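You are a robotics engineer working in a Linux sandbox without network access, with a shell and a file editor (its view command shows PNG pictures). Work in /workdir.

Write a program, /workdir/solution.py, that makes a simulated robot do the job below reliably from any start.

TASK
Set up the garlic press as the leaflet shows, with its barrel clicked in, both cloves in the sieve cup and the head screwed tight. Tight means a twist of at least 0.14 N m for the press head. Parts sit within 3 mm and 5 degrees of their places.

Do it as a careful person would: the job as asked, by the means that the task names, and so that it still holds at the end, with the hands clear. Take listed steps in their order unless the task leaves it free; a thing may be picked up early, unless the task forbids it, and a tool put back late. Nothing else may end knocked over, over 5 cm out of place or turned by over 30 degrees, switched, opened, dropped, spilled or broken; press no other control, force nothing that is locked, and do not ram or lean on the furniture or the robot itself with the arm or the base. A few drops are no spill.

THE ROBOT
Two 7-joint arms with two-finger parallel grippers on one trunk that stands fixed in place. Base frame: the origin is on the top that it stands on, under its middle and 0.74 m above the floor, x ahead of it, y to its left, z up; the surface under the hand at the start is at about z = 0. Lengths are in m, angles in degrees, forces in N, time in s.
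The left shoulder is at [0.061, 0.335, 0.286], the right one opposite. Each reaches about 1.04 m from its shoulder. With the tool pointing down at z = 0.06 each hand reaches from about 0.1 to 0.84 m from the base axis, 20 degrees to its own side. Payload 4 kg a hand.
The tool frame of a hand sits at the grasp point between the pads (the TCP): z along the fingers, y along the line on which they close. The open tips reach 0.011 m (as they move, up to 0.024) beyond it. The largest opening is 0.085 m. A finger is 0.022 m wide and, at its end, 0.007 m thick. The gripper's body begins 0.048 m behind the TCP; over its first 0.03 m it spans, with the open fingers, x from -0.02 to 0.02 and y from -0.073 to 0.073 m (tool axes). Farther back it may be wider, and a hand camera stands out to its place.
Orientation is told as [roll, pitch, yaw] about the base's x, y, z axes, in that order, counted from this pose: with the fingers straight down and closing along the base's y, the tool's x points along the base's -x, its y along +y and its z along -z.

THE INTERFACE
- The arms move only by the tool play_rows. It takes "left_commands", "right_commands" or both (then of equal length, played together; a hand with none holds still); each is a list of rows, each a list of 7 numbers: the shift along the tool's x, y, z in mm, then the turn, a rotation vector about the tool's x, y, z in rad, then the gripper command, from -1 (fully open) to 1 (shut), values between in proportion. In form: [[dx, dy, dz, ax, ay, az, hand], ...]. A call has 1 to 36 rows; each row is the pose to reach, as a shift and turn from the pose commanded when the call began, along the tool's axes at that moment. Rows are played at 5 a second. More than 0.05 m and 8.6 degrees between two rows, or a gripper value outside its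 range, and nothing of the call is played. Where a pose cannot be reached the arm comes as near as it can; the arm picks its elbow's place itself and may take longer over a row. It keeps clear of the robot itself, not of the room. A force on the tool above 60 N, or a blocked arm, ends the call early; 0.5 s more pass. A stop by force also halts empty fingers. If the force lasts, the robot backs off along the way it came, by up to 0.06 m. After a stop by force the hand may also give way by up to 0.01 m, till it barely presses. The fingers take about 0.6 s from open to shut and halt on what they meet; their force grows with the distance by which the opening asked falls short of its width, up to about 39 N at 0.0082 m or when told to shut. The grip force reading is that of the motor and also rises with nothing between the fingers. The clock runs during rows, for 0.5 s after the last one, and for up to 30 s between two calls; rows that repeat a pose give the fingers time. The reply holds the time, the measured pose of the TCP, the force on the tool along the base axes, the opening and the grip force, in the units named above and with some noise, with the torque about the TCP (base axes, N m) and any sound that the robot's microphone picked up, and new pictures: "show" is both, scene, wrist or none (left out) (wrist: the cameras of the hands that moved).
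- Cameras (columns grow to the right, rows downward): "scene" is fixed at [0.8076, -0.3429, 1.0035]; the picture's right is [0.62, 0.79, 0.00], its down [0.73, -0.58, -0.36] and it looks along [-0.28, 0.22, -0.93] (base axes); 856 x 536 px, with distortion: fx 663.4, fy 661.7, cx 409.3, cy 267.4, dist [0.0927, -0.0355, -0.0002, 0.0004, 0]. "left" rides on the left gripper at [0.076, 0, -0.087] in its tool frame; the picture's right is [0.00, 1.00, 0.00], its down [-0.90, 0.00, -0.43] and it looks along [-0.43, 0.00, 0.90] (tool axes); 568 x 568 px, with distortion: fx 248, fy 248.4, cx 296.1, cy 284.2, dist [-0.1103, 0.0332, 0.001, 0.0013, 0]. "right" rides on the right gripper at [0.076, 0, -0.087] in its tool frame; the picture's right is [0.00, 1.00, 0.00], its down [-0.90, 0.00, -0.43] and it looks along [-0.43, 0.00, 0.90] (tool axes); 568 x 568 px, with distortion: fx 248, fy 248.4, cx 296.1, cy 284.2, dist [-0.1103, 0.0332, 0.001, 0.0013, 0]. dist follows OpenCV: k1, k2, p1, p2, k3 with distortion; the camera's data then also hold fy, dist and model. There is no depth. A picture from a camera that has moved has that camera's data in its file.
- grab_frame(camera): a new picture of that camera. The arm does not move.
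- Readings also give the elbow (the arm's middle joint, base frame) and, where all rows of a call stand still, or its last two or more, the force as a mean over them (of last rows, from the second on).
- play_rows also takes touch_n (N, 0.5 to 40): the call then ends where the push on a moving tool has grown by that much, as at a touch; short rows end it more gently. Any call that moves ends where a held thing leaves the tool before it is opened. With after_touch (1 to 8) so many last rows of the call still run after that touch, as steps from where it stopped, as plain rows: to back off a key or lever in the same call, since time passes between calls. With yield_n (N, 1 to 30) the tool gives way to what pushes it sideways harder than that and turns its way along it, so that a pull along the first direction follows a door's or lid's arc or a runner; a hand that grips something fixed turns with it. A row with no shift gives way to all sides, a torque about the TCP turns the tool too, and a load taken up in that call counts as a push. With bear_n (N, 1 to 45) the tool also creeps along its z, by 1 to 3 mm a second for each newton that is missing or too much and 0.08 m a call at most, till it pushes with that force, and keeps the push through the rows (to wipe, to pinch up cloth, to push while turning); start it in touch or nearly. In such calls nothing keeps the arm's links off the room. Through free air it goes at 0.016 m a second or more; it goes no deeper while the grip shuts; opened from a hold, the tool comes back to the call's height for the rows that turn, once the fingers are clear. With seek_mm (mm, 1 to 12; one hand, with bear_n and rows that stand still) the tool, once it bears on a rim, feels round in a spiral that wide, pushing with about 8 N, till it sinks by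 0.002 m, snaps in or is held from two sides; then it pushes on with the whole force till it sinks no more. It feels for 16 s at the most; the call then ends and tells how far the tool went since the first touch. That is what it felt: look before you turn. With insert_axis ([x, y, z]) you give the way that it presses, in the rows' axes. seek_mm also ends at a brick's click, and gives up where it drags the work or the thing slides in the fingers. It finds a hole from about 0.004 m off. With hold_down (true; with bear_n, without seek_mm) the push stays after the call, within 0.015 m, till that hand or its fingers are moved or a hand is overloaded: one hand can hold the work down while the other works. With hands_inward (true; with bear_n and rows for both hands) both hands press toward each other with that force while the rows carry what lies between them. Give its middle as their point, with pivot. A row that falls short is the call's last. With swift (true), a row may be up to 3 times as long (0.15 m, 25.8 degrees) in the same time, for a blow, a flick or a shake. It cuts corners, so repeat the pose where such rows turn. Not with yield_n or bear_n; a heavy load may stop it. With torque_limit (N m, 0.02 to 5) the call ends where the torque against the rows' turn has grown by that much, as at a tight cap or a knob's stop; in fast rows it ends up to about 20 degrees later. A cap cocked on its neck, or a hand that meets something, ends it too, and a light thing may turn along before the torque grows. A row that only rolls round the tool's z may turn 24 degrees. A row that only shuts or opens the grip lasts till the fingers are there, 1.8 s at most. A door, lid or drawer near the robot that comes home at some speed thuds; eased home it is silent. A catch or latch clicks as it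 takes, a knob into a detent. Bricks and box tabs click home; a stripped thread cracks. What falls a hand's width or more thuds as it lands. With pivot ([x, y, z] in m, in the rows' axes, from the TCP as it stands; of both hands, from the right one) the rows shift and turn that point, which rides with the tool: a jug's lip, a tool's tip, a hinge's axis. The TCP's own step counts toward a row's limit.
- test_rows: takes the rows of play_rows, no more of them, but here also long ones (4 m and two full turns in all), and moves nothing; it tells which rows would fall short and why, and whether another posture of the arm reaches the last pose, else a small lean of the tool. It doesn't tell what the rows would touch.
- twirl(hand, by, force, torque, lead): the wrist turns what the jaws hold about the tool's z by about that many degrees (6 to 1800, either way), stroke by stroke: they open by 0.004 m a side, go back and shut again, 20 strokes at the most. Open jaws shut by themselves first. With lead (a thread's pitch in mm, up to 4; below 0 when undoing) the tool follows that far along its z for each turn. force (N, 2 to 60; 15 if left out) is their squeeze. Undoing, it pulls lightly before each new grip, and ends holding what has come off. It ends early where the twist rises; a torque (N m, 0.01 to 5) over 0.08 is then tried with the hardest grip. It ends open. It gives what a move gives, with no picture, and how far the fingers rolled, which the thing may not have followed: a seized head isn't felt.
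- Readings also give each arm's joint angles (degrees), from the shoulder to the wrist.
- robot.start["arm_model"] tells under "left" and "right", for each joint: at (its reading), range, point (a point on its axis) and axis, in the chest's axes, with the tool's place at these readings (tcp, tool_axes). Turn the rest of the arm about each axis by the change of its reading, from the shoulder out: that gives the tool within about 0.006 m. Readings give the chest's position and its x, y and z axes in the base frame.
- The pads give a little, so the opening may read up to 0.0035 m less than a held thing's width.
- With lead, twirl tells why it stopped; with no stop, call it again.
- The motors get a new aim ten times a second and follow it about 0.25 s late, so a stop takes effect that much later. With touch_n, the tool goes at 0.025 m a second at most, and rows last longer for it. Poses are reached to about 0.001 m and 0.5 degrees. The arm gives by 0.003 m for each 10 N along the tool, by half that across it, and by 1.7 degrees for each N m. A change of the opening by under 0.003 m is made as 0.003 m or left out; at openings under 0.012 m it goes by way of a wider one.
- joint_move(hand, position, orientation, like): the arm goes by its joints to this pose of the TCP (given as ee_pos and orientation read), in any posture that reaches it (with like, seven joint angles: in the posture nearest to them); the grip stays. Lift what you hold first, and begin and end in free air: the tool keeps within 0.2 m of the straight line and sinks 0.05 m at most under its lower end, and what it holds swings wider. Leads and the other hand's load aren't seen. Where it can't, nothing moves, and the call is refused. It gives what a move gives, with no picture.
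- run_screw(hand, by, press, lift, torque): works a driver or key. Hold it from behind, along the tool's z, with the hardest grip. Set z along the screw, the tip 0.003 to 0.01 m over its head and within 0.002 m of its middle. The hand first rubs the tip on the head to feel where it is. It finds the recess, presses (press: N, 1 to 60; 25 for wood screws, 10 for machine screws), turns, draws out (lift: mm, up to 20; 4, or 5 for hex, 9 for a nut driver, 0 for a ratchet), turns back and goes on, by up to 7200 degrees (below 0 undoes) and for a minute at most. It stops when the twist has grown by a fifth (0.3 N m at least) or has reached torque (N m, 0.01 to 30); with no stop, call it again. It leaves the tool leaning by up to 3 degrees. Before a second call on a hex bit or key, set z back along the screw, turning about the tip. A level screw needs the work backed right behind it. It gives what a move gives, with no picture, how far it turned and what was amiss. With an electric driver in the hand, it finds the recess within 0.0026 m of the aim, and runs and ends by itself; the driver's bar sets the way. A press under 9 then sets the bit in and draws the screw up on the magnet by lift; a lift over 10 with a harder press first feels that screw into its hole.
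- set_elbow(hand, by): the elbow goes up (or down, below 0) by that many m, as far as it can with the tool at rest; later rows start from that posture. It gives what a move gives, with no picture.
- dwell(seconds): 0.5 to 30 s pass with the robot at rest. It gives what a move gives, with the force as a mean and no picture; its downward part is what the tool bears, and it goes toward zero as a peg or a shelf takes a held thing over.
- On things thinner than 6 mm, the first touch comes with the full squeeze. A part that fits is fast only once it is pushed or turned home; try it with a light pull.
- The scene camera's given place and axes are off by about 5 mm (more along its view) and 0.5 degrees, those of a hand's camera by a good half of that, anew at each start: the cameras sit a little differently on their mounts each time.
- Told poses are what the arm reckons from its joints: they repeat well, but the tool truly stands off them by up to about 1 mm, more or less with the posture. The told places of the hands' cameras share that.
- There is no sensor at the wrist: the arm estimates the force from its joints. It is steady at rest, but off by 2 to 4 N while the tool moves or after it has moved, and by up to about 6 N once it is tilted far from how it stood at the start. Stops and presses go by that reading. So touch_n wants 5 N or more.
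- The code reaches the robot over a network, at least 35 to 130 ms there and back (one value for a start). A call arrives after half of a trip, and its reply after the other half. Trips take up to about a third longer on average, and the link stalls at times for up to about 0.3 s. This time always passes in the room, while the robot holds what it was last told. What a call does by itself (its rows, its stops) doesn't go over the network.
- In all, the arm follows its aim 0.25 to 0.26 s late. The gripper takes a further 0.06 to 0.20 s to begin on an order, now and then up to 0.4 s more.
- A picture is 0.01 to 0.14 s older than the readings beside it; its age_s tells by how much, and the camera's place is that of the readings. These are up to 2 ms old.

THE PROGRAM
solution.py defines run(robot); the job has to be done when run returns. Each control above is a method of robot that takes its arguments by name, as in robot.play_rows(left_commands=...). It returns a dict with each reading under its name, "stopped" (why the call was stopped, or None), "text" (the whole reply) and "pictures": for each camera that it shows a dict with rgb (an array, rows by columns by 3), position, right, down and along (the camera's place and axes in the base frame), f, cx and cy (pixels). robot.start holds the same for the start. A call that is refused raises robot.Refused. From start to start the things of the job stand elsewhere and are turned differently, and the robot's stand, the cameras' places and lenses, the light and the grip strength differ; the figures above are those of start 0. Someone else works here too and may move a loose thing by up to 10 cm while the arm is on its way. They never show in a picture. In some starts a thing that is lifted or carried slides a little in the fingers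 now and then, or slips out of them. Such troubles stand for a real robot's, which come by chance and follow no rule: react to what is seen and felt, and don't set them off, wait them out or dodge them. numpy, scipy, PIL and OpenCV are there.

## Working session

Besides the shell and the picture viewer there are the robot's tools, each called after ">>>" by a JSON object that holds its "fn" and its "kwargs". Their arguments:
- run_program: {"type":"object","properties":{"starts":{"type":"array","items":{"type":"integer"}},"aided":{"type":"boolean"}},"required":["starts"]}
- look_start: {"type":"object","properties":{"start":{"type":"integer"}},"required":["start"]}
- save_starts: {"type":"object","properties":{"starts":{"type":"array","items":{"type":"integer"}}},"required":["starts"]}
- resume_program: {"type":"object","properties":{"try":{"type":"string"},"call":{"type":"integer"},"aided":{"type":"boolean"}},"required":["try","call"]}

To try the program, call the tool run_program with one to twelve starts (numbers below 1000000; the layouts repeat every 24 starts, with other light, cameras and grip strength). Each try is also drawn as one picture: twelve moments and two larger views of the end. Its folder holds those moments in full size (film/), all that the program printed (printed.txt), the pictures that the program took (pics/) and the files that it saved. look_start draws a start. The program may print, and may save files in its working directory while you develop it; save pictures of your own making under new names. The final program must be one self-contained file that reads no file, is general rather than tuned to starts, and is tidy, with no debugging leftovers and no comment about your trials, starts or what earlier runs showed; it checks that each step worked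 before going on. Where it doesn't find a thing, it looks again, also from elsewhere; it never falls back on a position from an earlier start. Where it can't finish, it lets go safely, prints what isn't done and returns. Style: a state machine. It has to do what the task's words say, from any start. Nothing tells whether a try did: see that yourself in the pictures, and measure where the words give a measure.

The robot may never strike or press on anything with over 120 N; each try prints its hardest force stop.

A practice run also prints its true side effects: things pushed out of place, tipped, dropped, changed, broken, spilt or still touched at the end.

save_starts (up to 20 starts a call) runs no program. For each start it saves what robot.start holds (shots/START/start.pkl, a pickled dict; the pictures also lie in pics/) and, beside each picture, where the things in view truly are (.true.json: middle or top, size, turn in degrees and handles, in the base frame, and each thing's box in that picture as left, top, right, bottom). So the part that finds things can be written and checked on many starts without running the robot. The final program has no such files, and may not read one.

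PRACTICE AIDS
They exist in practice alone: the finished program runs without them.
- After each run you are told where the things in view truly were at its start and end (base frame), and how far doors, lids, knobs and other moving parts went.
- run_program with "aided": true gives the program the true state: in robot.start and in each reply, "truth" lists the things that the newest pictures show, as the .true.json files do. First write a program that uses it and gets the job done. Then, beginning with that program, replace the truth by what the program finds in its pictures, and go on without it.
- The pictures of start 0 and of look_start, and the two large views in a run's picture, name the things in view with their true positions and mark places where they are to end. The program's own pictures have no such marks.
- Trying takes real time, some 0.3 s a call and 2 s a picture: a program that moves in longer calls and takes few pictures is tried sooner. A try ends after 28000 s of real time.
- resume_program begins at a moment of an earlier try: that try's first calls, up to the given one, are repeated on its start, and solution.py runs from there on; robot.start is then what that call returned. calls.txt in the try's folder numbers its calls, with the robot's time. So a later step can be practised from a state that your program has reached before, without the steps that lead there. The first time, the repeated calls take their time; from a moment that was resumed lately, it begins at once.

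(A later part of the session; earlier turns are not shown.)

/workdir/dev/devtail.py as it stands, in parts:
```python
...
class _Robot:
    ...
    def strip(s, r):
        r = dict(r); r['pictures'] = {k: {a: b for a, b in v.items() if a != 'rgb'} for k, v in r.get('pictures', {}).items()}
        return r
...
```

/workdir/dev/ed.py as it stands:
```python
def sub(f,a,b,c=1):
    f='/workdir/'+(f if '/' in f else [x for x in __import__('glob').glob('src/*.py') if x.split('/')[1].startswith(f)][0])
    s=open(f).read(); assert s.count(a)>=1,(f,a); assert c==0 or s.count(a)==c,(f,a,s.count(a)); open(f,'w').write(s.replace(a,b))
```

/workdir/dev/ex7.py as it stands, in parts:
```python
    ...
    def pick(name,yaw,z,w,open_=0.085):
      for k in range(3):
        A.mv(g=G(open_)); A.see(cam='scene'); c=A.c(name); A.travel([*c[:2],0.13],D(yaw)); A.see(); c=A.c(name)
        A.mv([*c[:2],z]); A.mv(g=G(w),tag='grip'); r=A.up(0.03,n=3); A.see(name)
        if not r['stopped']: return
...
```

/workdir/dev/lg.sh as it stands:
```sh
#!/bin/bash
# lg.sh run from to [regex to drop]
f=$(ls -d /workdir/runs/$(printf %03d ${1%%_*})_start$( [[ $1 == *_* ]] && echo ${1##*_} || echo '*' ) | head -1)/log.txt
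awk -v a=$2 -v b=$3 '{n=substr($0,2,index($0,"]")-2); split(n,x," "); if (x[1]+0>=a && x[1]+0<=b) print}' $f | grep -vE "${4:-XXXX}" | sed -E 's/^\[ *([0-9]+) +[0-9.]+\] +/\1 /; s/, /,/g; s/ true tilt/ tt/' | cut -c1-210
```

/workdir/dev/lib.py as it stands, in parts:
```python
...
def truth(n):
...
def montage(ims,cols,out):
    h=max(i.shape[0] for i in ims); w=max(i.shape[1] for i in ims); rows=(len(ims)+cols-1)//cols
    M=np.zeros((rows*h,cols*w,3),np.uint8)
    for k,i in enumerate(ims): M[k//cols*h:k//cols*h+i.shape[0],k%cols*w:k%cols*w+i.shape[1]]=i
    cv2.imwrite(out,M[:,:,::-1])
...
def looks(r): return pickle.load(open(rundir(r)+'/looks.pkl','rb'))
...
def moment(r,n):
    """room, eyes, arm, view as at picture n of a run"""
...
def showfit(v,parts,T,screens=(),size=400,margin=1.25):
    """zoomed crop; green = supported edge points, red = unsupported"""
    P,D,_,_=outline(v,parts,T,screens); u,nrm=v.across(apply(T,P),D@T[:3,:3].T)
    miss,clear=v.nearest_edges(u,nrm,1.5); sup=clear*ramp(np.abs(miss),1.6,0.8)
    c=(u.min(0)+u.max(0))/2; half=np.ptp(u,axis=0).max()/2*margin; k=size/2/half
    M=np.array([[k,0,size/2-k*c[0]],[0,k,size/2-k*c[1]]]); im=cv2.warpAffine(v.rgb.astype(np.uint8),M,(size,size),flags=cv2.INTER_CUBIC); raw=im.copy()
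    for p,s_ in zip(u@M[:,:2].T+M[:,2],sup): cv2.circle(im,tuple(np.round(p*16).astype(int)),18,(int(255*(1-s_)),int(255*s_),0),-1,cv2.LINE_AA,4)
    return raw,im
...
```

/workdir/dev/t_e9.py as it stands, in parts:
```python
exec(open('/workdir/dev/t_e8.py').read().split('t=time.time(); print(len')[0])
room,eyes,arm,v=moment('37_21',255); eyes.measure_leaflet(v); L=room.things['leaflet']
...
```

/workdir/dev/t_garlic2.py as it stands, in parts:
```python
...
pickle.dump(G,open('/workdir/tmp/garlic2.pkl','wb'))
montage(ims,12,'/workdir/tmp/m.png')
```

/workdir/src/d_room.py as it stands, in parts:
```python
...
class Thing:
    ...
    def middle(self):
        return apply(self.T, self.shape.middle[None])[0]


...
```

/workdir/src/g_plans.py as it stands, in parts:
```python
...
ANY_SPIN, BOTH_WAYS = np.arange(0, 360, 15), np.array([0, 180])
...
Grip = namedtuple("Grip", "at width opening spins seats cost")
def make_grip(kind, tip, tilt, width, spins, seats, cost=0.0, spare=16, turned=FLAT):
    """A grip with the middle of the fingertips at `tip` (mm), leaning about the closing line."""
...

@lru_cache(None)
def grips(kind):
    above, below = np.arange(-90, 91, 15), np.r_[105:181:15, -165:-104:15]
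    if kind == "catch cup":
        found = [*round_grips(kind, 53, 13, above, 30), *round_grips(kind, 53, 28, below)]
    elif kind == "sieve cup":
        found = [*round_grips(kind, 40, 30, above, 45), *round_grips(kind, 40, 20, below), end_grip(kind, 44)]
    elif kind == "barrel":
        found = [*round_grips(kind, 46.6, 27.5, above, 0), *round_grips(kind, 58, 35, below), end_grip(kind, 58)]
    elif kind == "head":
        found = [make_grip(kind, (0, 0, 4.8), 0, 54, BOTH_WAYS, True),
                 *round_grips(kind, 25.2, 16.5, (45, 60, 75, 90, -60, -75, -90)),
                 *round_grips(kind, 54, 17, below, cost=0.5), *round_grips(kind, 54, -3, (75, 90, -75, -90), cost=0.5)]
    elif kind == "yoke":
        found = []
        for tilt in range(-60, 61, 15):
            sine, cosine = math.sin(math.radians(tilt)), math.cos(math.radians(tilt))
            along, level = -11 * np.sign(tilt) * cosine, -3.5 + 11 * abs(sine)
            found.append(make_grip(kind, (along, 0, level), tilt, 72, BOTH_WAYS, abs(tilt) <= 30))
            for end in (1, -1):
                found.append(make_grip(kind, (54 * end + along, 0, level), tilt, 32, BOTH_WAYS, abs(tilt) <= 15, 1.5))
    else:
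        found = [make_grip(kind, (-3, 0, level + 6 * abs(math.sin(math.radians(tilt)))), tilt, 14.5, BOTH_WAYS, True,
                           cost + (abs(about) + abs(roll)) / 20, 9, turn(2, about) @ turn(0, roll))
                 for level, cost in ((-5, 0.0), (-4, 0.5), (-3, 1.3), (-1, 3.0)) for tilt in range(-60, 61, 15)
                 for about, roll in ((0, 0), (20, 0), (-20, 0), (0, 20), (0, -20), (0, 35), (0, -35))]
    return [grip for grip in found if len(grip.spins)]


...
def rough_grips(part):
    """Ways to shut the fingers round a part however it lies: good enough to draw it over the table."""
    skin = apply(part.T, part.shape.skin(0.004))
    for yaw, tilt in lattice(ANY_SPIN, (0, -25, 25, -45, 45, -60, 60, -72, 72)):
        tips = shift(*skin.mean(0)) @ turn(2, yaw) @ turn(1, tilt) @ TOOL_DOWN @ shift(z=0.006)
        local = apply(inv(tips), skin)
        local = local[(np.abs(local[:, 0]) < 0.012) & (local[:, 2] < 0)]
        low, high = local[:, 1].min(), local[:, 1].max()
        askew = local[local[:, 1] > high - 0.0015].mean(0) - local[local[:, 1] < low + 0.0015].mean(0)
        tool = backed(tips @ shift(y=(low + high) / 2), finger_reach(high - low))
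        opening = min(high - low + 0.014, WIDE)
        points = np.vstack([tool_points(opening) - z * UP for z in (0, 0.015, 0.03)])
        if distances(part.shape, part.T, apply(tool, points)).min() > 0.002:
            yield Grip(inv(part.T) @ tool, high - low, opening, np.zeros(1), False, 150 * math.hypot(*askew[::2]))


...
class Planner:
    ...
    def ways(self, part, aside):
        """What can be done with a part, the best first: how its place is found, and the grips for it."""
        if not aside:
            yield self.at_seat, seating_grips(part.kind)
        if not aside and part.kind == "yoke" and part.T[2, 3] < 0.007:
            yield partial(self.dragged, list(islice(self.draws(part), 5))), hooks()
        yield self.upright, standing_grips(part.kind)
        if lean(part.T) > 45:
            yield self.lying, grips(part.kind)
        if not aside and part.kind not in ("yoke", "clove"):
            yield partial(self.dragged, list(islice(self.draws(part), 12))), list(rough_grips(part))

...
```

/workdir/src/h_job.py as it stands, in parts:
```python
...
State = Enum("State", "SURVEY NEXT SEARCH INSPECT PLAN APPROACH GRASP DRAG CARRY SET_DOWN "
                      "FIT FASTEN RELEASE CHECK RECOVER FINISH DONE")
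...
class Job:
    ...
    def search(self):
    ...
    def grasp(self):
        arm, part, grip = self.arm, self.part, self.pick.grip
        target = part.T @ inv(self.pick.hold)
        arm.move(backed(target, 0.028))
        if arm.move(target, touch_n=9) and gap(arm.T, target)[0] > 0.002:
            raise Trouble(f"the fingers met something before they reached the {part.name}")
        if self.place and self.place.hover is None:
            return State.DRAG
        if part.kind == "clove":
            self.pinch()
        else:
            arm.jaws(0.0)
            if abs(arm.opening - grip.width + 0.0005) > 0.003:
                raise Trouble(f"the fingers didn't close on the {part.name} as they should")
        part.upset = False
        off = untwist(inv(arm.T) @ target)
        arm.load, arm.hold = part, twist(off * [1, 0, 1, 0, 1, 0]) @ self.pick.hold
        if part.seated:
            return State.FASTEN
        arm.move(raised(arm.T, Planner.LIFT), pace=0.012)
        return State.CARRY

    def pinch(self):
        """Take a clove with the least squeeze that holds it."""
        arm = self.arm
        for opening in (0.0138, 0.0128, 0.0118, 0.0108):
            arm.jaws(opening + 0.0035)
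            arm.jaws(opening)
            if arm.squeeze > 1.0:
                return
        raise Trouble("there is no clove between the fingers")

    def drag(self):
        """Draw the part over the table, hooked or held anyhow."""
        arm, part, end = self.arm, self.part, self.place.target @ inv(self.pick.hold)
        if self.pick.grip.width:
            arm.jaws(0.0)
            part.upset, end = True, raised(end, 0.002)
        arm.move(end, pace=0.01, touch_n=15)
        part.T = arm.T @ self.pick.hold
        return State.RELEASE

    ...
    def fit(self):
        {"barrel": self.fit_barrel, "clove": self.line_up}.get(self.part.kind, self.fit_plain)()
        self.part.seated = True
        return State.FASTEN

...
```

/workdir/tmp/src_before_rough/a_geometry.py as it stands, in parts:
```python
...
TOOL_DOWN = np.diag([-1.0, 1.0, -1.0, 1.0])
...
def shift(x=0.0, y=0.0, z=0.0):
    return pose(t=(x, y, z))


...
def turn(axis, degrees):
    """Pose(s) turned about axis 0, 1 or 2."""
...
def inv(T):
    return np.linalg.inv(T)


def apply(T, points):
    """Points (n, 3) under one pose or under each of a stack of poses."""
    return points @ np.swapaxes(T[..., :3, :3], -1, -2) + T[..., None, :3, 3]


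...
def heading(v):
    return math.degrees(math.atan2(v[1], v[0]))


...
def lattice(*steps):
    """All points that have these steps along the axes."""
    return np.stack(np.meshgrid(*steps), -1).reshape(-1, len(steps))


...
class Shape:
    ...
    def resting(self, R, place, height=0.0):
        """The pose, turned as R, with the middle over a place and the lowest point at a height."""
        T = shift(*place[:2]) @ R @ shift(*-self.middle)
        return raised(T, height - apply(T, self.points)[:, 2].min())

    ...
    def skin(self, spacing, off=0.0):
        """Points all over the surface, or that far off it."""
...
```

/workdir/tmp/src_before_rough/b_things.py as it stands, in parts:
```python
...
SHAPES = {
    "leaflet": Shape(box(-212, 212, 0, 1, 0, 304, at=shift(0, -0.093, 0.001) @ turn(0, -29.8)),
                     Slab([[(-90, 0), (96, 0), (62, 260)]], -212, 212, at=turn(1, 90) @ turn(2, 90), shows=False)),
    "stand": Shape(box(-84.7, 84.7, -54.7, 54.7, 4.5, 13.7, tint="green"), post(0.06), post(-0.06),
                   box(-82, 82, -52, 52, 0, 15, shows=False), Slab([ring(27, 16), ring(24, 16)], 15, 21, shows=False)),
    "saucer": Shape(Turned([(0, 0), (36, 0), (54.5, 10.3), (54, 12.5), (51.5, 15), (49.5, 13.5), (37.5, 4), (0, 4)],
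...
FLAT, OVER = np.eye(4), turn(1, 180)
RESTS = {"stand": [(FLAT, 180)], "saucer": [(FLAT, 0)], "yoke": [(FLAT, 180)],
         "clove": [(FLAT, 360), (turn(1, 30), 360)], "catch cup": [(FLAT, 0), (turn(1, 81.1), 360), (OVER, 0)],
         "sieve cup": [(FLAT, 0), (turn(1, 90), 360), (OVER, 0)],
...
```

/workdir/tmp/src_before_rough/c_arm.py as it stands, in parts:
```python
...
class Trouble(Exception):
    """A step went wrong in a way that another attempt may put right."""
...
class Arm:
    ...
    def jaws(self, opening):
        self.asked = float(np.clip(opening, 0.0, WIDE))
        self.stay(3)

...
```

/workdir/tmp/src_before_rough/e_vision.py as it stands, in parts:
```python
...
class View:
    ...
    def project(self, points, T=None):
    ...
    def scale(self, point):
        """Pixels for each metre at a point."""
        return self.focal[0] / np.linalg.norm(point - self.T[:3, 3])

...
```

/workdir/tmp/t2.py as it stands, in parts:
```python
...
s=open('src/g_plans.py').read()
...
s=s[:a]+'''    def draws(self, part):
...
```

```bash
cd /workdir; cat > /tmp/c.py <<'EOF'
import sys; sys.path.insert(0,'/workdir/dev')
from lib import *
ims=[]
for n in (150,159,161,165,167,182):
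    room,eyes,arm,v=moment('56_138',n)
    P=np.array([0.3835,-0.22,0.007]) if n>150 else np.array([0.305,-0.217,0.011])
    c=v.project(P[None])[0]; r=0.035*v.scale(P); k=160/r
    M=np.array([[k,0,160-k*c[0]],[0,k,160-k*c[1]]]); im=cv2.warpAffine(v.rgb.astype(np.uint8),M,(320,320),flags=cv2.INTER_CUBIC)
    cv2.putText(im,str(n),(4,16),0,0.6,(255,255,255),2); ims.append(im)
montage(ims,3,'/workdir/tmp/m.png')
EOF
python /tmp/c.py; dev/lg.sh 56_138 201 290 'stand|pic |follow (catch|head|saucer|leaf)|STATE|play_|joint' | cut -c1-130 | head -40
```

```text
203 search second clove m0.62 s1.00 M1.2 (382.2,-218.7,7.2) lean0.0 yaw134.5
203 plan right w14 a45 tilt45 c6.9+1.7 SEAT (599.4,-176.1,122.0) lean0.0 yaw96.5
207 follow second clove True m0.47 s1.00 M1.1 (383.9,-220.3,7.2) lean0.0 yaw134.8 d0.9 
209 follow second clove False m0.37 s1.00 M0.6 (384.8,-221.5,7.2) lean0.0 yaw132.7 d0.9 
209 search saucer LOST
209 search second clove m0.66 s1.00 M2.1 (384.4,-221.7,7.2) lean0.0 yaw-179.1
209 TROUBLE approach Trouble('the second clove or a neighbour has moved')
214 search saucer m0.65 s1.00 M2.5 (320.9,-230.7,0.0) lean0.0 yaw-0.0
214 search second clove m0.79 s1.00 M1.8 (382.4,-218.2,7.2) lean0.0 yaw134.4
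214 plan right w14 a45 tilt45 c8.9+1.7 SEAT (599.4,-176.1,122.0) lean0.0 yaw96.5
218 follow second clove True m0.39 s1.00 M0.7 (384.5,-219.0,7.2) lean0.0 yaw134.9 d0.9 
220 follow second clove False m0.34 s1.00 M0.4 (381.7,-217.8,7.2) lean0.0 yaw133.5 d0.9 
220 search saucer LOST
220 search second clove m0.63 s1.00 M1.4 (384.0,-221.0,5.9) lean28.6 yaw152.4
220 TROUBLE approach Trouble('the second clove or a neighbour has moved')
225 search saucer LOST
225 search second clove m0.65 s1.00 M1.3 (382.0,-218.1,7.2) lean0.0 yaw132.7
227 TROUBLE plan Trouble('there is no way to take the second clove')
230 search saucer LOST
230 search second clove m0.65 s1.00 M1.6 (382.5,-218.6,7.2) lean0.0 yaw135.3
230 plan right w14 a45 tilt45 c11.0+1.7 SEAT (599.4,-176.1,122.0) lean0.0 yaw96.5
234 follow second clove True m0.43 s1.00 M0.9 (384.1,-221.0,7.2) lean0.0 yaw135.8 d0.9 
234 search saucer LOST
236 follow second clove False m0.32 s1.00 M0.4 (383.1,-220.2,7.2) lean0.0 yaw134.0 d0.9 
236 search saucer LOST
236 search second clove m0.62 s1.00 M2.0 (383.6,-221.6,7.2) lean0.0 yaw-177.9
236 TROUBLE approach Trouble('the second clove or a neighbour has moved')
241 search saucer LOST
241 search second clove m0.66 s1.00 M1.7 (382.1,-217.7,7.0) lean30.0 yaw138.7
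241 plan right w14 a45 tilt19 c9.9+1.9 SEAT (599.4,-176.1,122.0) lean0.0 yaw81.5
245 follow second clove True m0.68 s1.00 M1.9 (382.5,-217.6,7.0) lean30.0 yaw137.6 d1.1 
245 search saucer LOST
247 follow second clove True m0.46 s1.00 M1.1 (382.5,-217.5,7.0) lean30.0 yaw137.6 d1.0 
247 search saucer LOST
257 TROUBLE grasp Trouble('there is no clove between the fingers')
262 search saucer LOST
262 search second clove m0.76 s1.00 M2.5 (382.5,-216.4,7.0) lean30.0 yaw129.3
262 plan right w14 a45 tilt19 c10.5+1.8 SEAT (599.8,-176.9,122.0) lean0.0 yaw81.2
266 follow second clove True m0.57 s1.00 M1.6 (384.1,-216.5,7.0) lean30.0 yaw126.4 d1.1 
266 search saucer LOST
```

View /workdir/tmp/m.png

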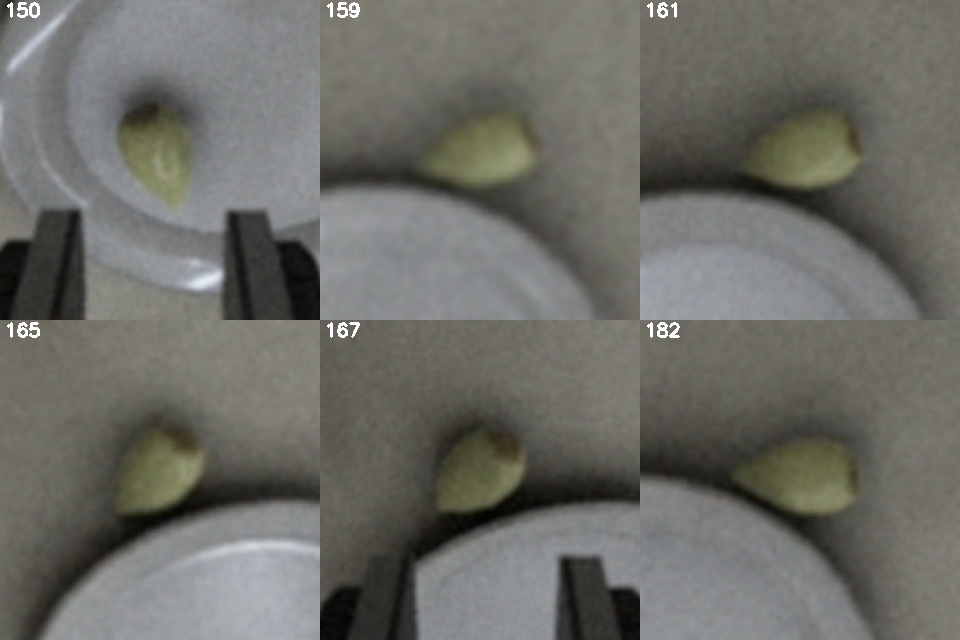

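```bash
cd /workdir; cat > dev/t_clove.py <<'EOF'
import sys
from lib import *
def joint(run,ns,name,show=True):
    ms=[moment(run,n) for n in ns]; vs=[m[3] for m in ms]
    T=moment(run,ns[-1])[0].things[name].T; sh=SHAPES['clove']
    best=None
    for l in (0,10,20,30):
        T0=sh.resting(turn(2,heading(T[:3,0]))@turn(1,l),apply(T,sh.middle[None])[0],apply(T,sh.points)[:,2].min())
        f=fit(vs,[(sh,FLAT)],T0,np.array([.005,.005,.003,.3,.3,.3]),reach=5)[0]
        f=fit(vs,[(sh,FLAT)],f.T,np.array([.005,.005,.003,.3,.3,.3]),reach=3)[0]
        if best is None or f.match>best.match: best=f
    T=best.T; print(run,ns,'m%.2f'%best.match,(T[:3,3]*1000).round(1),'nose down %.1f'%-math.degrees(math.asin(T[2,0])),'yaw %.0f'%heading(T[:3,0]),'lowest %.1f'%(1000*apply(T,sh.points)[:,2].min()))
    return [showfit(v,[(sh,FLAT)],T,size=250,margin=1.6)[1] for v in vs]
if __name__=='__main__':
    ims=joint('56_138',[159,161,165,167],'second clove')+joint('56_138',[182,186,188,203],'second clove')+joint('56_138',[207,209,214,218],'second clove')
    ims+=joint('56_138',[144,148,150],'second clove')
    montage(ims,4,'/workdir/tmp/m.png')
EOF
dev/lg.sh 56_138 140 146 'play|joint|follow' | cut -c1-100; dev/py dev/t_clove.py; grep -hE "(search|follow) (first|second) clove.*lean(2|3)" runs/0[345]*/log.txt | wc -l; grep -lE "(search|follow) (first|second) clove.*lean(2|3)" runs/0[345]*/log.txt
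```

```text
142 pic right
142 garlic 0.187
142 garlic 0.187
142 STATE NEXT first clove
142 STATE INSPECT second clove
144 pic right
144 search second clove m0.76 s1.00 M2.2 (304.6,-217.1,11.2) lean0.0 yaw-137.1
144 STATE PLAN second clove
144 plan right w14 a15 tilt15 c3.2+1.4 SEAT (599.3,-176.5,122.0) lean0.0 yaw-143.5
144 STATE APPROACH second clove
56_138 [159, 161, 165, 167] m0.65 [ 384.5 -219.7    7.9] nose down 16.5 yaw 148 lowest 1.3
56_138 [182, 186, 188, 203] m0.57 [ 382.6 -219.5    7.2] nose down 15.3 yaw 146 lowest 0.6
56_138 [207, 209, 214, 218] m0.62 [ 381.5 -218.1    5.5] nose down 17.4 yaw 135 lowest -1.1
56_138 [144, 148, 150] m0.85 [ 305.4 -216.9   12.1] nose down -4.9 yaw -141 lowest 4.6
30
runs/030_start12/log.txt
runs/030_start22/log.txt
runs/034_start12/log.txt
runs/037_start21/log.txt
runs/037_start22/log.txt
runs/047_start118/log.txt
runs/055_start132/log.txt
runs/056_start138/log.txt
```

View /workdir/tmp/m.png

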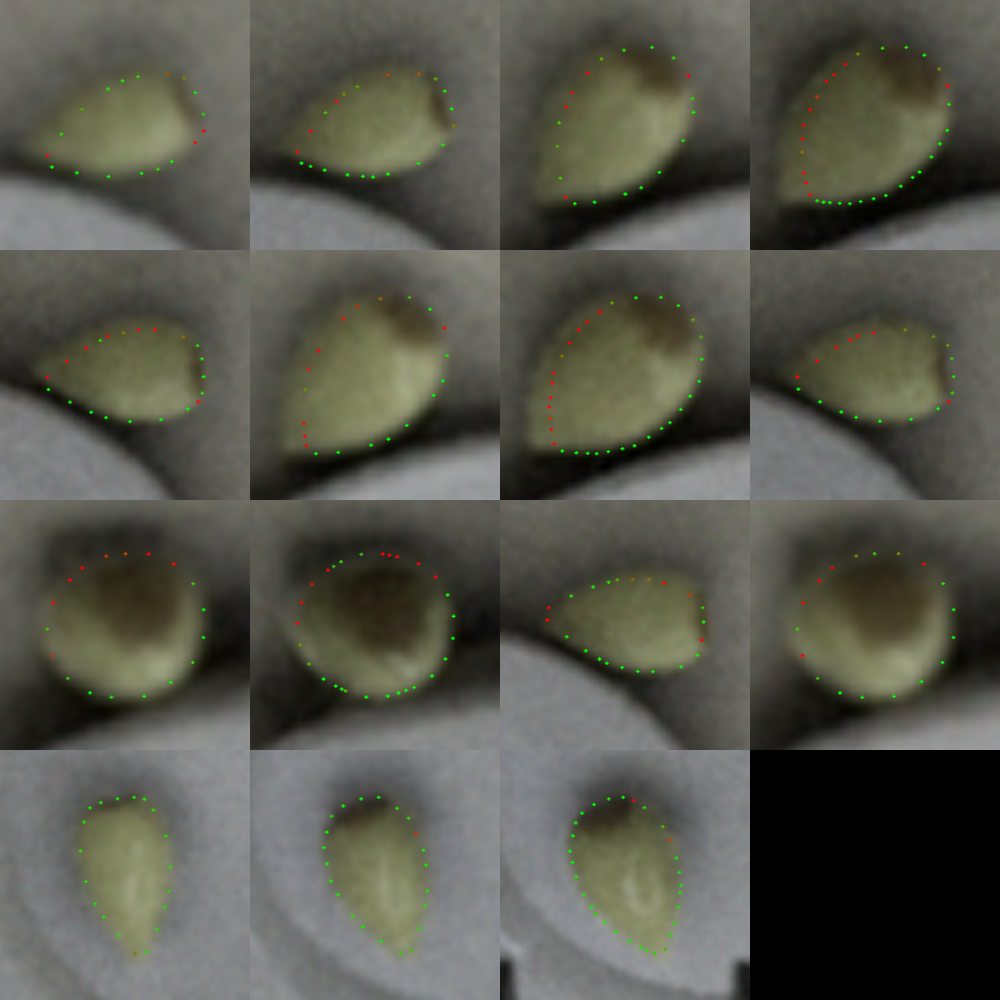

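```bash
cd /workdir; for r in 34_12 37_21 37_22 47_118 55_132; do echo == $r; dev/lg.sh $r 1 400 | grep -E "(search|follow) (first|second) clove.*lean(2|3)|TROUBLE" | cut -c1-110 | head -8; done
```

```text
== 34_12
143 TROUBLE grasp Trouble('there is no clove between the fingers')
154 TROUBLE approach Trouble("the second clove isn't seen before the hand")
181 search second clove m0.58 s1.00 M1.7 (268.4,305.7,11.0) lean30.0 yaw178.9  ERR[-0.6  0.7 -0. ] tt7 yaw-89.
== 37_21
29 TROUBLE carry Dropped('the catch cup slipped out of the fingers')
50 TROUBLE carry Dropped('the yoke slipped out of the fingers')
60 TROUBLE check Trouble("the yoke doesn't sit where it should")
102 TROUBLE carry Dropped('the barrel slipped out of the fingers')
113 TROUBLE check Trouble("the barrel doesn't sit where it should")
180 TROUBLE carry Dropped('the sieve cup slipped out of the fingers')
228 TROUBLE carry Dropped('the first clove slipped out of the fingers')
273 TROUBLE grasp Trouble('there is no clove between the fingers')
== 37_22
16 search first clove m0.58 s1.00 M1.6 (273.9,389.9,11.0) lean30.0 yaw149.5  ERR[-0.1  1.9 -0. ] tt9 yaw-54.0
30 TROUBLE carry Dropped('the catch cup slipped out of the fingers')
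90 TROUBLE fit Dropped('the barrel slipped out of the fingers')
102 TROUBLE check Trouble("the barrel doesn't sit where it should")
147 TROUBLE carry Dropped('the sieve cup slipped out of the fingers')
152 TROUBLE plan Trouble('there is no way to take the sieve cup')
155 TROUBLE inspect Trouble('the sieve cup has moved')
158 TROUBLE plan Trouble('there is no way to take the sieve cup')
== 47_118
6 search second clove m0.53 s1.00 M2.6 (279.7,401.0,11.0) lean30.0 yaw15.5
131 TROUBLE plan Trouble('there is no way to take the first clove')
== 55_132
62 search first clove m0.53 s1.00 M1.7 (272.5,301.0,11.0) lean30.0 yaw151.9
```

```bash
cd /workdir; cat > /tmp/c.py <<'EOF'
import sys; sys.path.insert(0,'/workdir/dev')
from lib import *
print([ (t['size'],t['centre'][2]) for n in range(0,8) for k,t in truth(n).items() if 'clove' in k])
for run in ('37_21','34_12','40_21','41_21','39_21','39_22','35_1','36_13'):
    try: L=looks(run)
    except Exception: continue
    seen=[]
    for n,l in L.items():
        tr=l['truth']
        if not tr: continue
        tr=tr if isinstance(tr,list) else list(tr.values())
        for t in tr:
            if isinstance(t,dict) and 'clove' in t.get('name',''):
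                k=(tuple(t['size']),round(t['centre'][2],4))
                if k not in [s[1] for s in seen]: seen.append((n,k))
    print(run,seen[:12])
EOF
python /tmp/c.py | cut -c1-900; grep -hE "play_|joint" runs/0[345]*/log.txt | grep "left the tool" | grep -E "w 0.01" | cut -c1-150; dev/lg.sh 55_133 124 129 'STATE' | cut -c1-150
```

```text
[([0.015, 0.027, 0.013], 0.011), ([0.015, 0.027, 0.013], 0.011), ([0.015, 0.027, 0.013], 0.011), ([0.015, 0.027, 0.013], 0.011), ([0.015, 0.027, 0.013], 0.011), ([0.015, 0.027, 0.013], 0.011), ([0.015, 0.027, 0.013], 0.011), ([0.015, 0.027, 0.013], 0.011), ([0.015, 0.027, 0.013], 0.011), ([0.015, 0.027, 0.013], 0.011), ([0.015, 0.027, 0.013], 0.011), ([0.015, 0.027, 0.013], 0.011), ([0.015, 0.027, 0.013], 0.011), ([0.015, 0.027, 0.013], 0.011), ([0.015, 0.027, 0.013], 0.011), ([0.015, 0.027, 0.013], 0.011)]
37_21 [(3, ((0.015, 0.027, 0.013), 0.011)), (231, ((0.015, 0.027, 0.013), 0.021)), (245, ((0.015, 0.027, 0.013), 0.148)), (247, ((0.015, 0.027, 0.013), 0.137)), (253, ((0.015, 0.027, 0.013), 0.071))]
34_12 [(3, ((0.015, 0.027, 0.013), 0.011)), (171, ((0.015, 0.027, 0.013), 0.148)), (173, ((0.015, 0.027, 0.013), 0.137)), (179, ((0.015, 0.027, 0.013), 0.07)), (200, ((0.015, 0.027, 0.013), 0.149))]
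41_21 [(76, ((0.015, 0.027, 0.013), 0.011)), (213, ((0.015, 0.027, 0.013), 0.147)), (215, ((0.015, 0.027, 0.013), 0.138)), (221, ((0.015, 0.027, 0.013), 0.07)), (237, ((0.015, 0.027, 0.013), 0.148)), (245, ((0.015, 0.027, 0.013), 0.071))]
39_21 [(3, ((0.015, 0.027, 0.013), 0.011))]
39_22 [(3, ((0.015, 0.027, 0.013), 0.011)), (220, ((0.015, 0.027, 0.013), 0.148)), (222, ((0.015, 0.027, 0.013), 0.137)), (228, ((0.015, 0.027, 0.013), 0.111)), (255, ((0.015, 0.027, 0.013), 0.112))]
35_1 [(3, ((0.015, 0.027, 0.013), 0.011)), (131, ((0.015, 0.027, 0.013), 0.149)), (133, ((0.015, 0.027, 0.013), 0.137)), (139, ((0.015, 0.027, 0.013), 0.071)), (155, ((0.015, 0.027, 0.013), 0.148)), (163, ((0.015, 0.027, 0.013), 0.07)), (163, ((0.015, 0.027, 0.013), 0.073)), (225, ((0.015, 0.027, 0.013), 0.072))]
36_13 [(3, ((0.015, 0.027, 0.013), 0.011)), (128, ((0.015, 0.027, 0.013), 0.148)), (130, ((0.015, 0.027, 0.013), 0.137)), (136, ((0.015, 0.027, 0.013), 0.075)), (162, ((0.015, 0.027, 0.013), 0.076))]
[162  396.0]     play_ l 3  [265.5, 422.7, 32.8] [0.1, -15.2, 176.1] F [-2.1, 0.8, 0.6] Mz 0.22 w 0.014 0.2 q7 9.6 stopped in row 3 (left hand): the h
[ 55  132.6]     play_ l 4  [854.5, -119.1, 58.0] [-0.1, 45.3, 153.6] F [-0.9, -1.6, -0.2] Mz -0.22 w 0.016 2.4 q7 4.5 stopped in row 4 (left hand): t
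[138  250.8]     play_ l 3  [282.5, 303.7, 33.3] [0.2, -15.1, 174.9] F [0.5, 0.5, 0.2] Mz 0.21 w 0.0132 0.0 q7 -0.8 stopped in row 3 (left hand): the 
[142  256.2]     play_ l 3  [282.2, 303.7, 33.3] [0.1, -15.2, 174.9] F [1.5, 1.5, 0.6] Mz 0.23 w 0.0108 0.1 q7 -0.8 stopped in row 3 (left hand): the 
[ 62  145.0]     joint r 0  [275.5, -49.9, 134.6] [3.3, -10.7, -142.3] F [1.4, 0.4, 1.0] Mz -0.21 w 0.012 1.0 q7 -16.1 stopped (right hand): the held 
[ 54  132.0]     joint r 0  [646.6, -92.7, 97.1] [0.9, 0.9, -18.6] F [1.9, -1.8, 1.4] Mz 0.09 w 0.018 1.8 q7 136.7 stopped (right hand): the held thin
[169  300.0]     play_ l 3  [242.8, 287.9, 31.7] [-0.1, -30.3, 175.2] F [-2.4, 2.3, -2.7] Mz 0.37 w 0.0127 0.2 q7 -0.9 stopped in row 3 (left hand): t
[214  439.0]     play_ l 3  [304.0, -222.8, 31.7] [0.2, 15.1, -116.9] F [-0.6, 0.2, -0.2] Mz 0.11 w 0.0136 0.1 q7 -138.2 stopped in row 3 (left hand):
[219  403.6]     play_ r 3  [253.7, -134.7, 31.5] [-0.1, -14.6, -118.9] F [0.8, 0.3, 1.3] Mz 0.0 w 0.016 0.2 q7 7.8 stopped in row 3 (right hand): the
[242  473.9]     play_ l 3  [266.1, 424.7, 33.8] [0.0, -14.9, -168.8] F [-1.6, 0.4, 0.8] Mz 0.11 w 0.0127 0.1 q7 5.8 stopped in row 3 (left hand): the
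[177  333.2]     play_ l 3  [205.4, 281.0, 31.3] [0.0, -29.8, 161.4] F [-0.1, 2.4, 2.8] Mz 0.29 w 0.0144 0.1 q7 0.5 stopped in row 3 (left hand): the 
[183  342.3]     play_ l 3  [205.6, 280.8, 31.6] [0.0, -29.8, 161.4] F [-0.9, 2.1, 2.1] Mz 0.22 w 0.0116 1.9 q7 0.5 stopped in row 3 (left hand): the 
[203  362.0]     play_ l 4  [320.3, -180.2, 62.0] [-0.2, 0.2, 90.1] F [1.9, 0.5, 1.0] Mz -0.45 w 0.0122 42.8 q7 25.8 stopped in row 4 (left hand): the
[201  345.5]     play_ l 3 {'touch_n': 10} [200.1, -121.8, 51.3] [0.0, 30.4, 90.9] F [-0.2, 1.8, 2.8] Mz -0.06 w 0.016 46.6 q7 -12.5 stopped in row 2 
[146  252.7]     play_ l 3  [280.9, 392.8, 32.1] [0.1, -15.1, -149.7] F [0.4, -1.7, -1.6] Mz -0.03 w 0.0127 0.1 q7 -3.3 stopped in row 3 (left hand): 
[149  256.1]     play_ r 3  [256.8, -190.0, 32.4] [0.0, -14.8, -125.3] F [-0.7, 0.5, 0.6] Mz -0.05 w 0.0141 0.0 q7 7.5 stopped in row 3 (right hand): 
[155  264.3]     play_ r 3  [257.0, -189.8, 32.4] [0.0, -14.8, -125.3] F [-0.6, 0.4, 0.5] Mz -0.06 w 0.011 0.1 q7 7.5 stopped in row 3 (right hand): t
[128  221.4]     play_ r 4  [256.4, -131.7, 50.4] [0.1, -15.1, -88.1] F [-0.4, -1.2, -0.3] Mz 0.16 w 0.0141 0.1 q7 19.3 stopped in row 2 (right hand):
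[156  271.9]     joint r 0  [434.9, -179.5, 101.6] [-0.4, -15.2, -160.8] F [-0.3, -0.4, 0.9] Mz 0.05 w 0.0112 0.0 q7 -0.8 stopped (right hand): the he
124 play_ r 2  [255.1,-124.7,58.7] [0.3,-14.8,-88.2] F [1.6,-0.5,-1.2] Mz 0.03 w 0.0232 0.1 q7 19.4 
125 play_ r 3 {'touch_n': 9} [256.4,-132.7,31.8] [0.1,-15.1,-88.1] F [0.4,-1.3,-1.6] Mz 0.11 w 0.0232 0.1 q7 18.2 
126 play_ r 3  [256.4,-132.7,31.8] [0.1,-15.1,-88.1] F [0.4,-1.3,-1.7] Mz 0.1 w 0.0171 0.1 q7 18.1 
127 play_ r 3  [256.4,-132.7,31.8] [0.1,-15.1,-88.1] F [0.6,-1.3,-1.3] Mz 0.1 w 0.0133 36.9 q7 18.1 
128 play_ r 4  [256.4,-131.7,50.4] [0.1,-15.1,-88.1] F [-0.4,-1.2,-0.3] Mz 0.16 w 0.0141 0.1 q7 19.3 stopped in row 2 (right hand): the held thing lef
128 TROUBLE grasp Dropped('the first clove slipped out of the fingers')
129 play_ r 3  [256.5,-124.1,79.4] [0.1,-15.2,-88.1] F [1.4,-2.3,-1.9] Mz -0.13 w 0.0141 0.0 q7 20.9 
```

```bash
cd /workdir; cat > dev/t_pinch.py <<'EOF'
import glob,re
rows=[]
for f in sorted(glob.glob('/workdir/runs/0[45]*/log.txt')):
    if int(f.split('/')[-2][:3])<42: continue
    cur=None
    for l in open(f):
        m=re.search(r'STATE (\w+) (.*)',l)
        if m:
            if m[1]=='GRASP' and 'clove' in m[2]: cur=[f.split('/')[-2][4:]]; rows.append(cur)
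            elif m[1] in('RELEASE','RECOVER'): cur=None
            elif cur is not None: cur.append(m[1][0])
        m=re.search(r' w (0\.\d+) ([\d.]+) ',l)
        if m and cur is not None and float(m[1])<0.0205: cur.append(f"{1000*float(m[1]):.1f}/{float(m[2]):.0f}"+('!' if 'left the tool' in l or 'held thing' in l else ''))
odd=[r for r in rows if r[3:4]==[] or any('!' in x for x in r) or r.index('C') if 'C' in r] 
print(len(rows))
for r in rows[::5]: print(' '.join(r))
print()
for r in rows:
    if any('!' in x for x in r) or max(float(x.split('/')[1].strip('!')) for x in r if '/' in x)>6.5: print(' '.join(r))
EOF
python dev/t_pinch.py
```

```text
Traceback (most recent call last):
  File "/workdir/dev/t_pinch.py", line 14, in <module>
    odd=[r for r in rows if r[3:4]==[] or any('!' in x for x in r) or r.index('C') if 'C' in r]
                                                                      ~~~~~~~^^^^^
ValueError: 'C' is not in list
```

```bash
cd /workdir; sed -i '/^odd=/d' dev/t_pinch.py; python dev/t_pinch.py
```

```text
74
start100 17.7/0 15.3/4 15.3/4 C 15.3/4 15.3/4 F 15.3/4 15.3/4 F
start102 17.5/0 15.2/4 15.2/4 C 15.2/4 15.2/4 F 15.2/4 15.2/3 F
start105 17.3/0 14.8/4 14.8/4 C 14.8/4 14.8/4 F 14.8/4 14.8/4 F
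start107 17.5/0 14.7/2 14.7/2 C 14.7/3 14.7/2 F 14.7/2 14.7/2 F
start110 17.1/0 14.8/2 14.8/2 C 14.8/1 14.8/1 14.8/1 F 14.8/1 14.8/1 F
start112 17.7/0 14.5/2 14.5/3 C 14.5/2 14.5/2 F 14.5/2 14.5/3 F
start115 17.7/0 14.7/2 14.7/2 C 14.7/2 14.7/2 F 14.7/2 14.7/2 F
start117 17.5/0 14.4/2 14.4/2 C 14.4/2 14.4/2 F 14.4/2 14.4/2 F
start120 17.5/0 14.1/2 14.1/1 C 14.1/1 14.1/1 F 14.1/2 14.1/1 F
start122 17.6/0 15.2/4 15.2/4 C 15.2/3 F 15.2/3 15.2/3 F
start127 17.7/0 14.4/2 14.4/2 C 14.4/2 14.4/2 F 14.4/3 14.4/2 F
start133 17.1/0 13.3/37 14.1/0!
start135 17.6/0 14.4/2 14.4/2 C 14.4/2 14.4/3 F 14.4/2 14.4/2 F
start137 17.5/0 14.9/3 14.9/3 C 14.9/3 14.9/3 F 14.9/3 14.9/2 F
start138 17.5/0 13.7/0 16.8/0 12.7/0 15.6/0 11.5/0 14.9/0 10.8/0

start101 17.3/0 14.4/0! 17.3/0 13.1/0 16.3/0 12.3/0 14.8/0 11.6/2! 11.6/1 C 11.6/2 11.6/2 F 11.6/2 11.6/2 F
start116 16.8/0 14.3/7 14.3/7 C 14.3/7 14.3/7 F 14.3/7 14.3/7 F
start118 17.2/0 14.3/1 17.2/0 12.7/0! 15.6/0 12.0/0 14.8/0 11.7/2 11.7/2 C 11.7/2 11.7/3 F 11.7/3 11.7/2 F
start120 17.1/0 14.1/0! 17.1/0 12.9/0 16.0/0 12.5/1 15.2/0 11.0/0!
start133 17.1/0 13.3/37 14.1/0!
start138 17.3/0 14.4/9 14.4/8 C 14.4/9 14.4/9 F 14.4/9 14.4/8 F
start138 16.8/0 15.1/4 15.1/3 C 11.2/0!
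```

```bash
cd /workdir; cp -r src tmp/src_before_clove; cat dev/t_fall.py; cat > /tmp/e.py <<'EOF'
import sys; sys.path.insert(0,'dev')
from ed import sub
sub('g','''        found = [make_grip(kind, (-3, 0, level + 6 * abs(math.sin(math.radians(tilt)))), tilt, 14.5, BOTH_WAYS, True,
                           cost + (abs(about) + abs(roll)) / 20, 9, turn(2, about) @ turn(0, roll))
                 for level, cost in ((-5, 0.0), (-4, 0.5), (-3, 1.3), (-1, 3.0)) for tilt in range(-60, 61, 15)
                 for about, roll in ((0, 0), (20, 0), (-20, 0), (0, 20), (0, -20), (0, 35), (0, -35))]
''','''        found = [clove_grip(depth, tilt, about, roll, cost + (abs(about) + abs(roll)) / 20)
                 for depth, cost in ((5, 0.0), (4, 0.4), (3, 1.3)) for tilt in range(-60, 61, 15)
                 for about, roll in ((0, 0), (20, 0), (-20, 0), (0, 20), (0, -20), (0, 35), (0, -35))]
''')
sub('g','''@lru_cache(None)
def grips(kind):
''','''def clove_grip(depth, tilt, about, roll, cost):
    """A grip whose pads reach that far past a clove's thickest place; leaning, they take it near their lower edge."""
    turned = turn(2, about) @ turn(0, roll)
    tip = shift(-3) @ turned @ turn(1, tilt) @ (-np.clip(tilt / 5, -7, 7), 0, -depth, 1)
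    return make_grip("clove", tip[:3], tilt, 14.5, BOTH_WAYS, True, cost, 9, turned)


@lru_cache(None)
def grips(kind):
''')
sub('g','''    skin = apply(part.T, part.shape.skin(0.004))
    for yaw, tilt in lattice(ANY_SPIN, (0, -25, 25, -45, 45, -60, 60, -72, 72)):
        tips = shift(*skin.mean(0)) @ turn(2, yaw) @ turn(1, tilt) @ TOOL_DOWN @ shift(z=0.006)
''','''    skin, depth = apply(part.T, part.shape.skin(0.003)), min(0.006, part.shape.thickness / 3)
    for yaw, tilt, aside in lattice(ANY_SPIN, (0, -25, 25, -45, 45, -60, 60, -72, 72), (0, -0.007, 0.007)):
        tips = shift(*skin.mean(0)) @ turn(2, yaw) @ turn(1, tilt) @ TOOL_DOWN @ shift(aside, 0, depth)
''')
sub('g','''            yield Grip(inv(part.T) @ tool, high - low, opening, np.zeros(1), False, 150 * math.hypot(*askew[::2]))
''','''            cost = 150 * (math.hypot(*askew[::2]) + abs(aside))
            yield Grip(inv(part.T) @ tool, high - low, opening, np.zeros(1), False, cost)
''')
sub('g','''        if not aside and part.kind not in ("yoke", "clove"):
''','''        if not aside and part.kind != "yoke":
''')
sub('b','''(turn(1, 30), 360)]''','''(turn(1, 17), 360)]''')
sub('h','''        if self.place and self.place.hover is None:
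            return State.DRAG
        if part.kind == "clove":
            self.pinch()
        else:
            arm.jaws(0.0)
            if abs(arm.opening - grip.width + 0.0005) > 0.003:
                raise Trouble(f"the fingers didn't close on the {part.name} as they should")
''','''        if part.kind == "clove":
            self.pinch()
        else:
            arm.jaws(0.0)
        if self.place and self.place.hover is None:
            return State.DRAG
        if part.kind != "clove" and abs(arm.opening - grip.width + 0.0005) > 0.003:
            raise Trouble(f"the fingers didn't close on the {part.name} as they should")
''')
sub('h','''        """Take a clove with the least squeeze that holds it."""
        arm = self.arm
        for opening in (0.0138, 0.0128, 0.0118, 0.0108):
''','''        """Take a clove with the least squeeze that holds it. One that has fallen may lie on a broader side."""
        arm = self.arm
        for opening in np.arange(self.pick.grip.width - 0.0007 + 0.002 * self.part.upset, 0.0105, -0.001):
''')
sub('h','''        if self.pick.grip.width:
            arm.jaws(0.0)
            part.upset''','''        if self.pick.grip.width:
            part.upset''')
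EOF
python /tmp/e.py; awk 'length>120 {print FILENAME": "FNR": "length}' src/*.py
```

```text
# MC of fallen parts: t_fall.py SEED TRIALS [layouts]
from t_mc import *
def fallen(n,k,name):
    rng=np.random.default_rng([seed,n,k,ORDER.index(name)]); tr=true_room(n); job=Sim(FakeRobot(start(n))); job.rng=rng; job.out=[]; room=job.room
    for a in job.arms: set_q(a,Room.PARKED); a.calibrated=True
    for nm,t in tr.things.items(): room.put(room.things[nm],t.T,0.026 if nm=='leaflet' else 0.002)
    def ml(v): room.put(room.things['leaflet'],tr.things['leaflet'].T,0.004); return True
    job.eyes.measure_leaflet=ml; job.clicked=ORDER.index(name)>2
    for nm in ORDER[:ORDER.index(name)]:
        t=room.things[nm]; t.seated=True; room.put(t,job.stand.T@shift(z=SEATS[t.kind].home),0.0)
    t=room.things[name]; A=tr.things['leaflet'].T[1,1]>0.7; p0=t.middle()
    R=turn(2,rng.uniform(0,360))@RESTS[t.kind][rng.integers(len(RESTS[t.kind]))][0]
    def free(T):
        pts=apply(T,t.shape.skin(0.009))
        return min(distances(s,U,pts).min() for s,U,_ in room.obstacles((t,)))>0.0005 and min(np.linalg.norm(pts[:,:2]-a.chain.shoulder[:2],axis=1).min() for a in job.arms)>0.048
    for _ in range(100):
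        step=rng.normal(0,0.07,3)*[1,1,0]; T=None
        for s in np.linspace(0.0,1,40):
            U=t.shape.resting(R,p0+s*step)
            if free(U): T=U
            elif T is not None: break
        if T is None: continue
        m=apply(T,t.shape.middle[None])[0]
        if -0.08<m[0]<(1.15 if A else 0.75) and (-0.41 if A else -0.62)<m[1]<0.44: break
    room.put(t,T,0.001); t.upset=True
    job.is_done=lambda p: p.seated or (ORDER.index(p.name)>ORDER.index(name) and t.seated)
    return job,t
if __name__=='__main__':
  for k in range(trials):
    for n in lay:
      for name in ('catch cup','barrel','sieve cup','head','head'):
        job,t=fallen(n,k*2+(name=='head' and last=='head'),name); last=name; m=t.middle(); ln=lean(t.T); job.PATIENCE=10
        r=min(np.linalg.norm(m[:2]-a.chain.shoulder[:2]) for a in job.arms); near=min((distances(o.shape,o.T,apply(t.T,t.shape.skin(0.009))).min(),o.name) for o in job.room.known((t,)))
        t0=time.time(); job.run(State.NEXT)
        print(n,k,name,'ok' if t.seated else 'FAIL',np.round(m[:2],2).tolist(),f'lean{ln:.0f} r{r:.2f} near {near[1]} {near[0]*1000:.0f} mast {distances(MAST,FLAT,m[None])[0]:.2f}',' '.join(job.out[:6]),f'{time.time()-t0:.0f}s',flush=True)
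```

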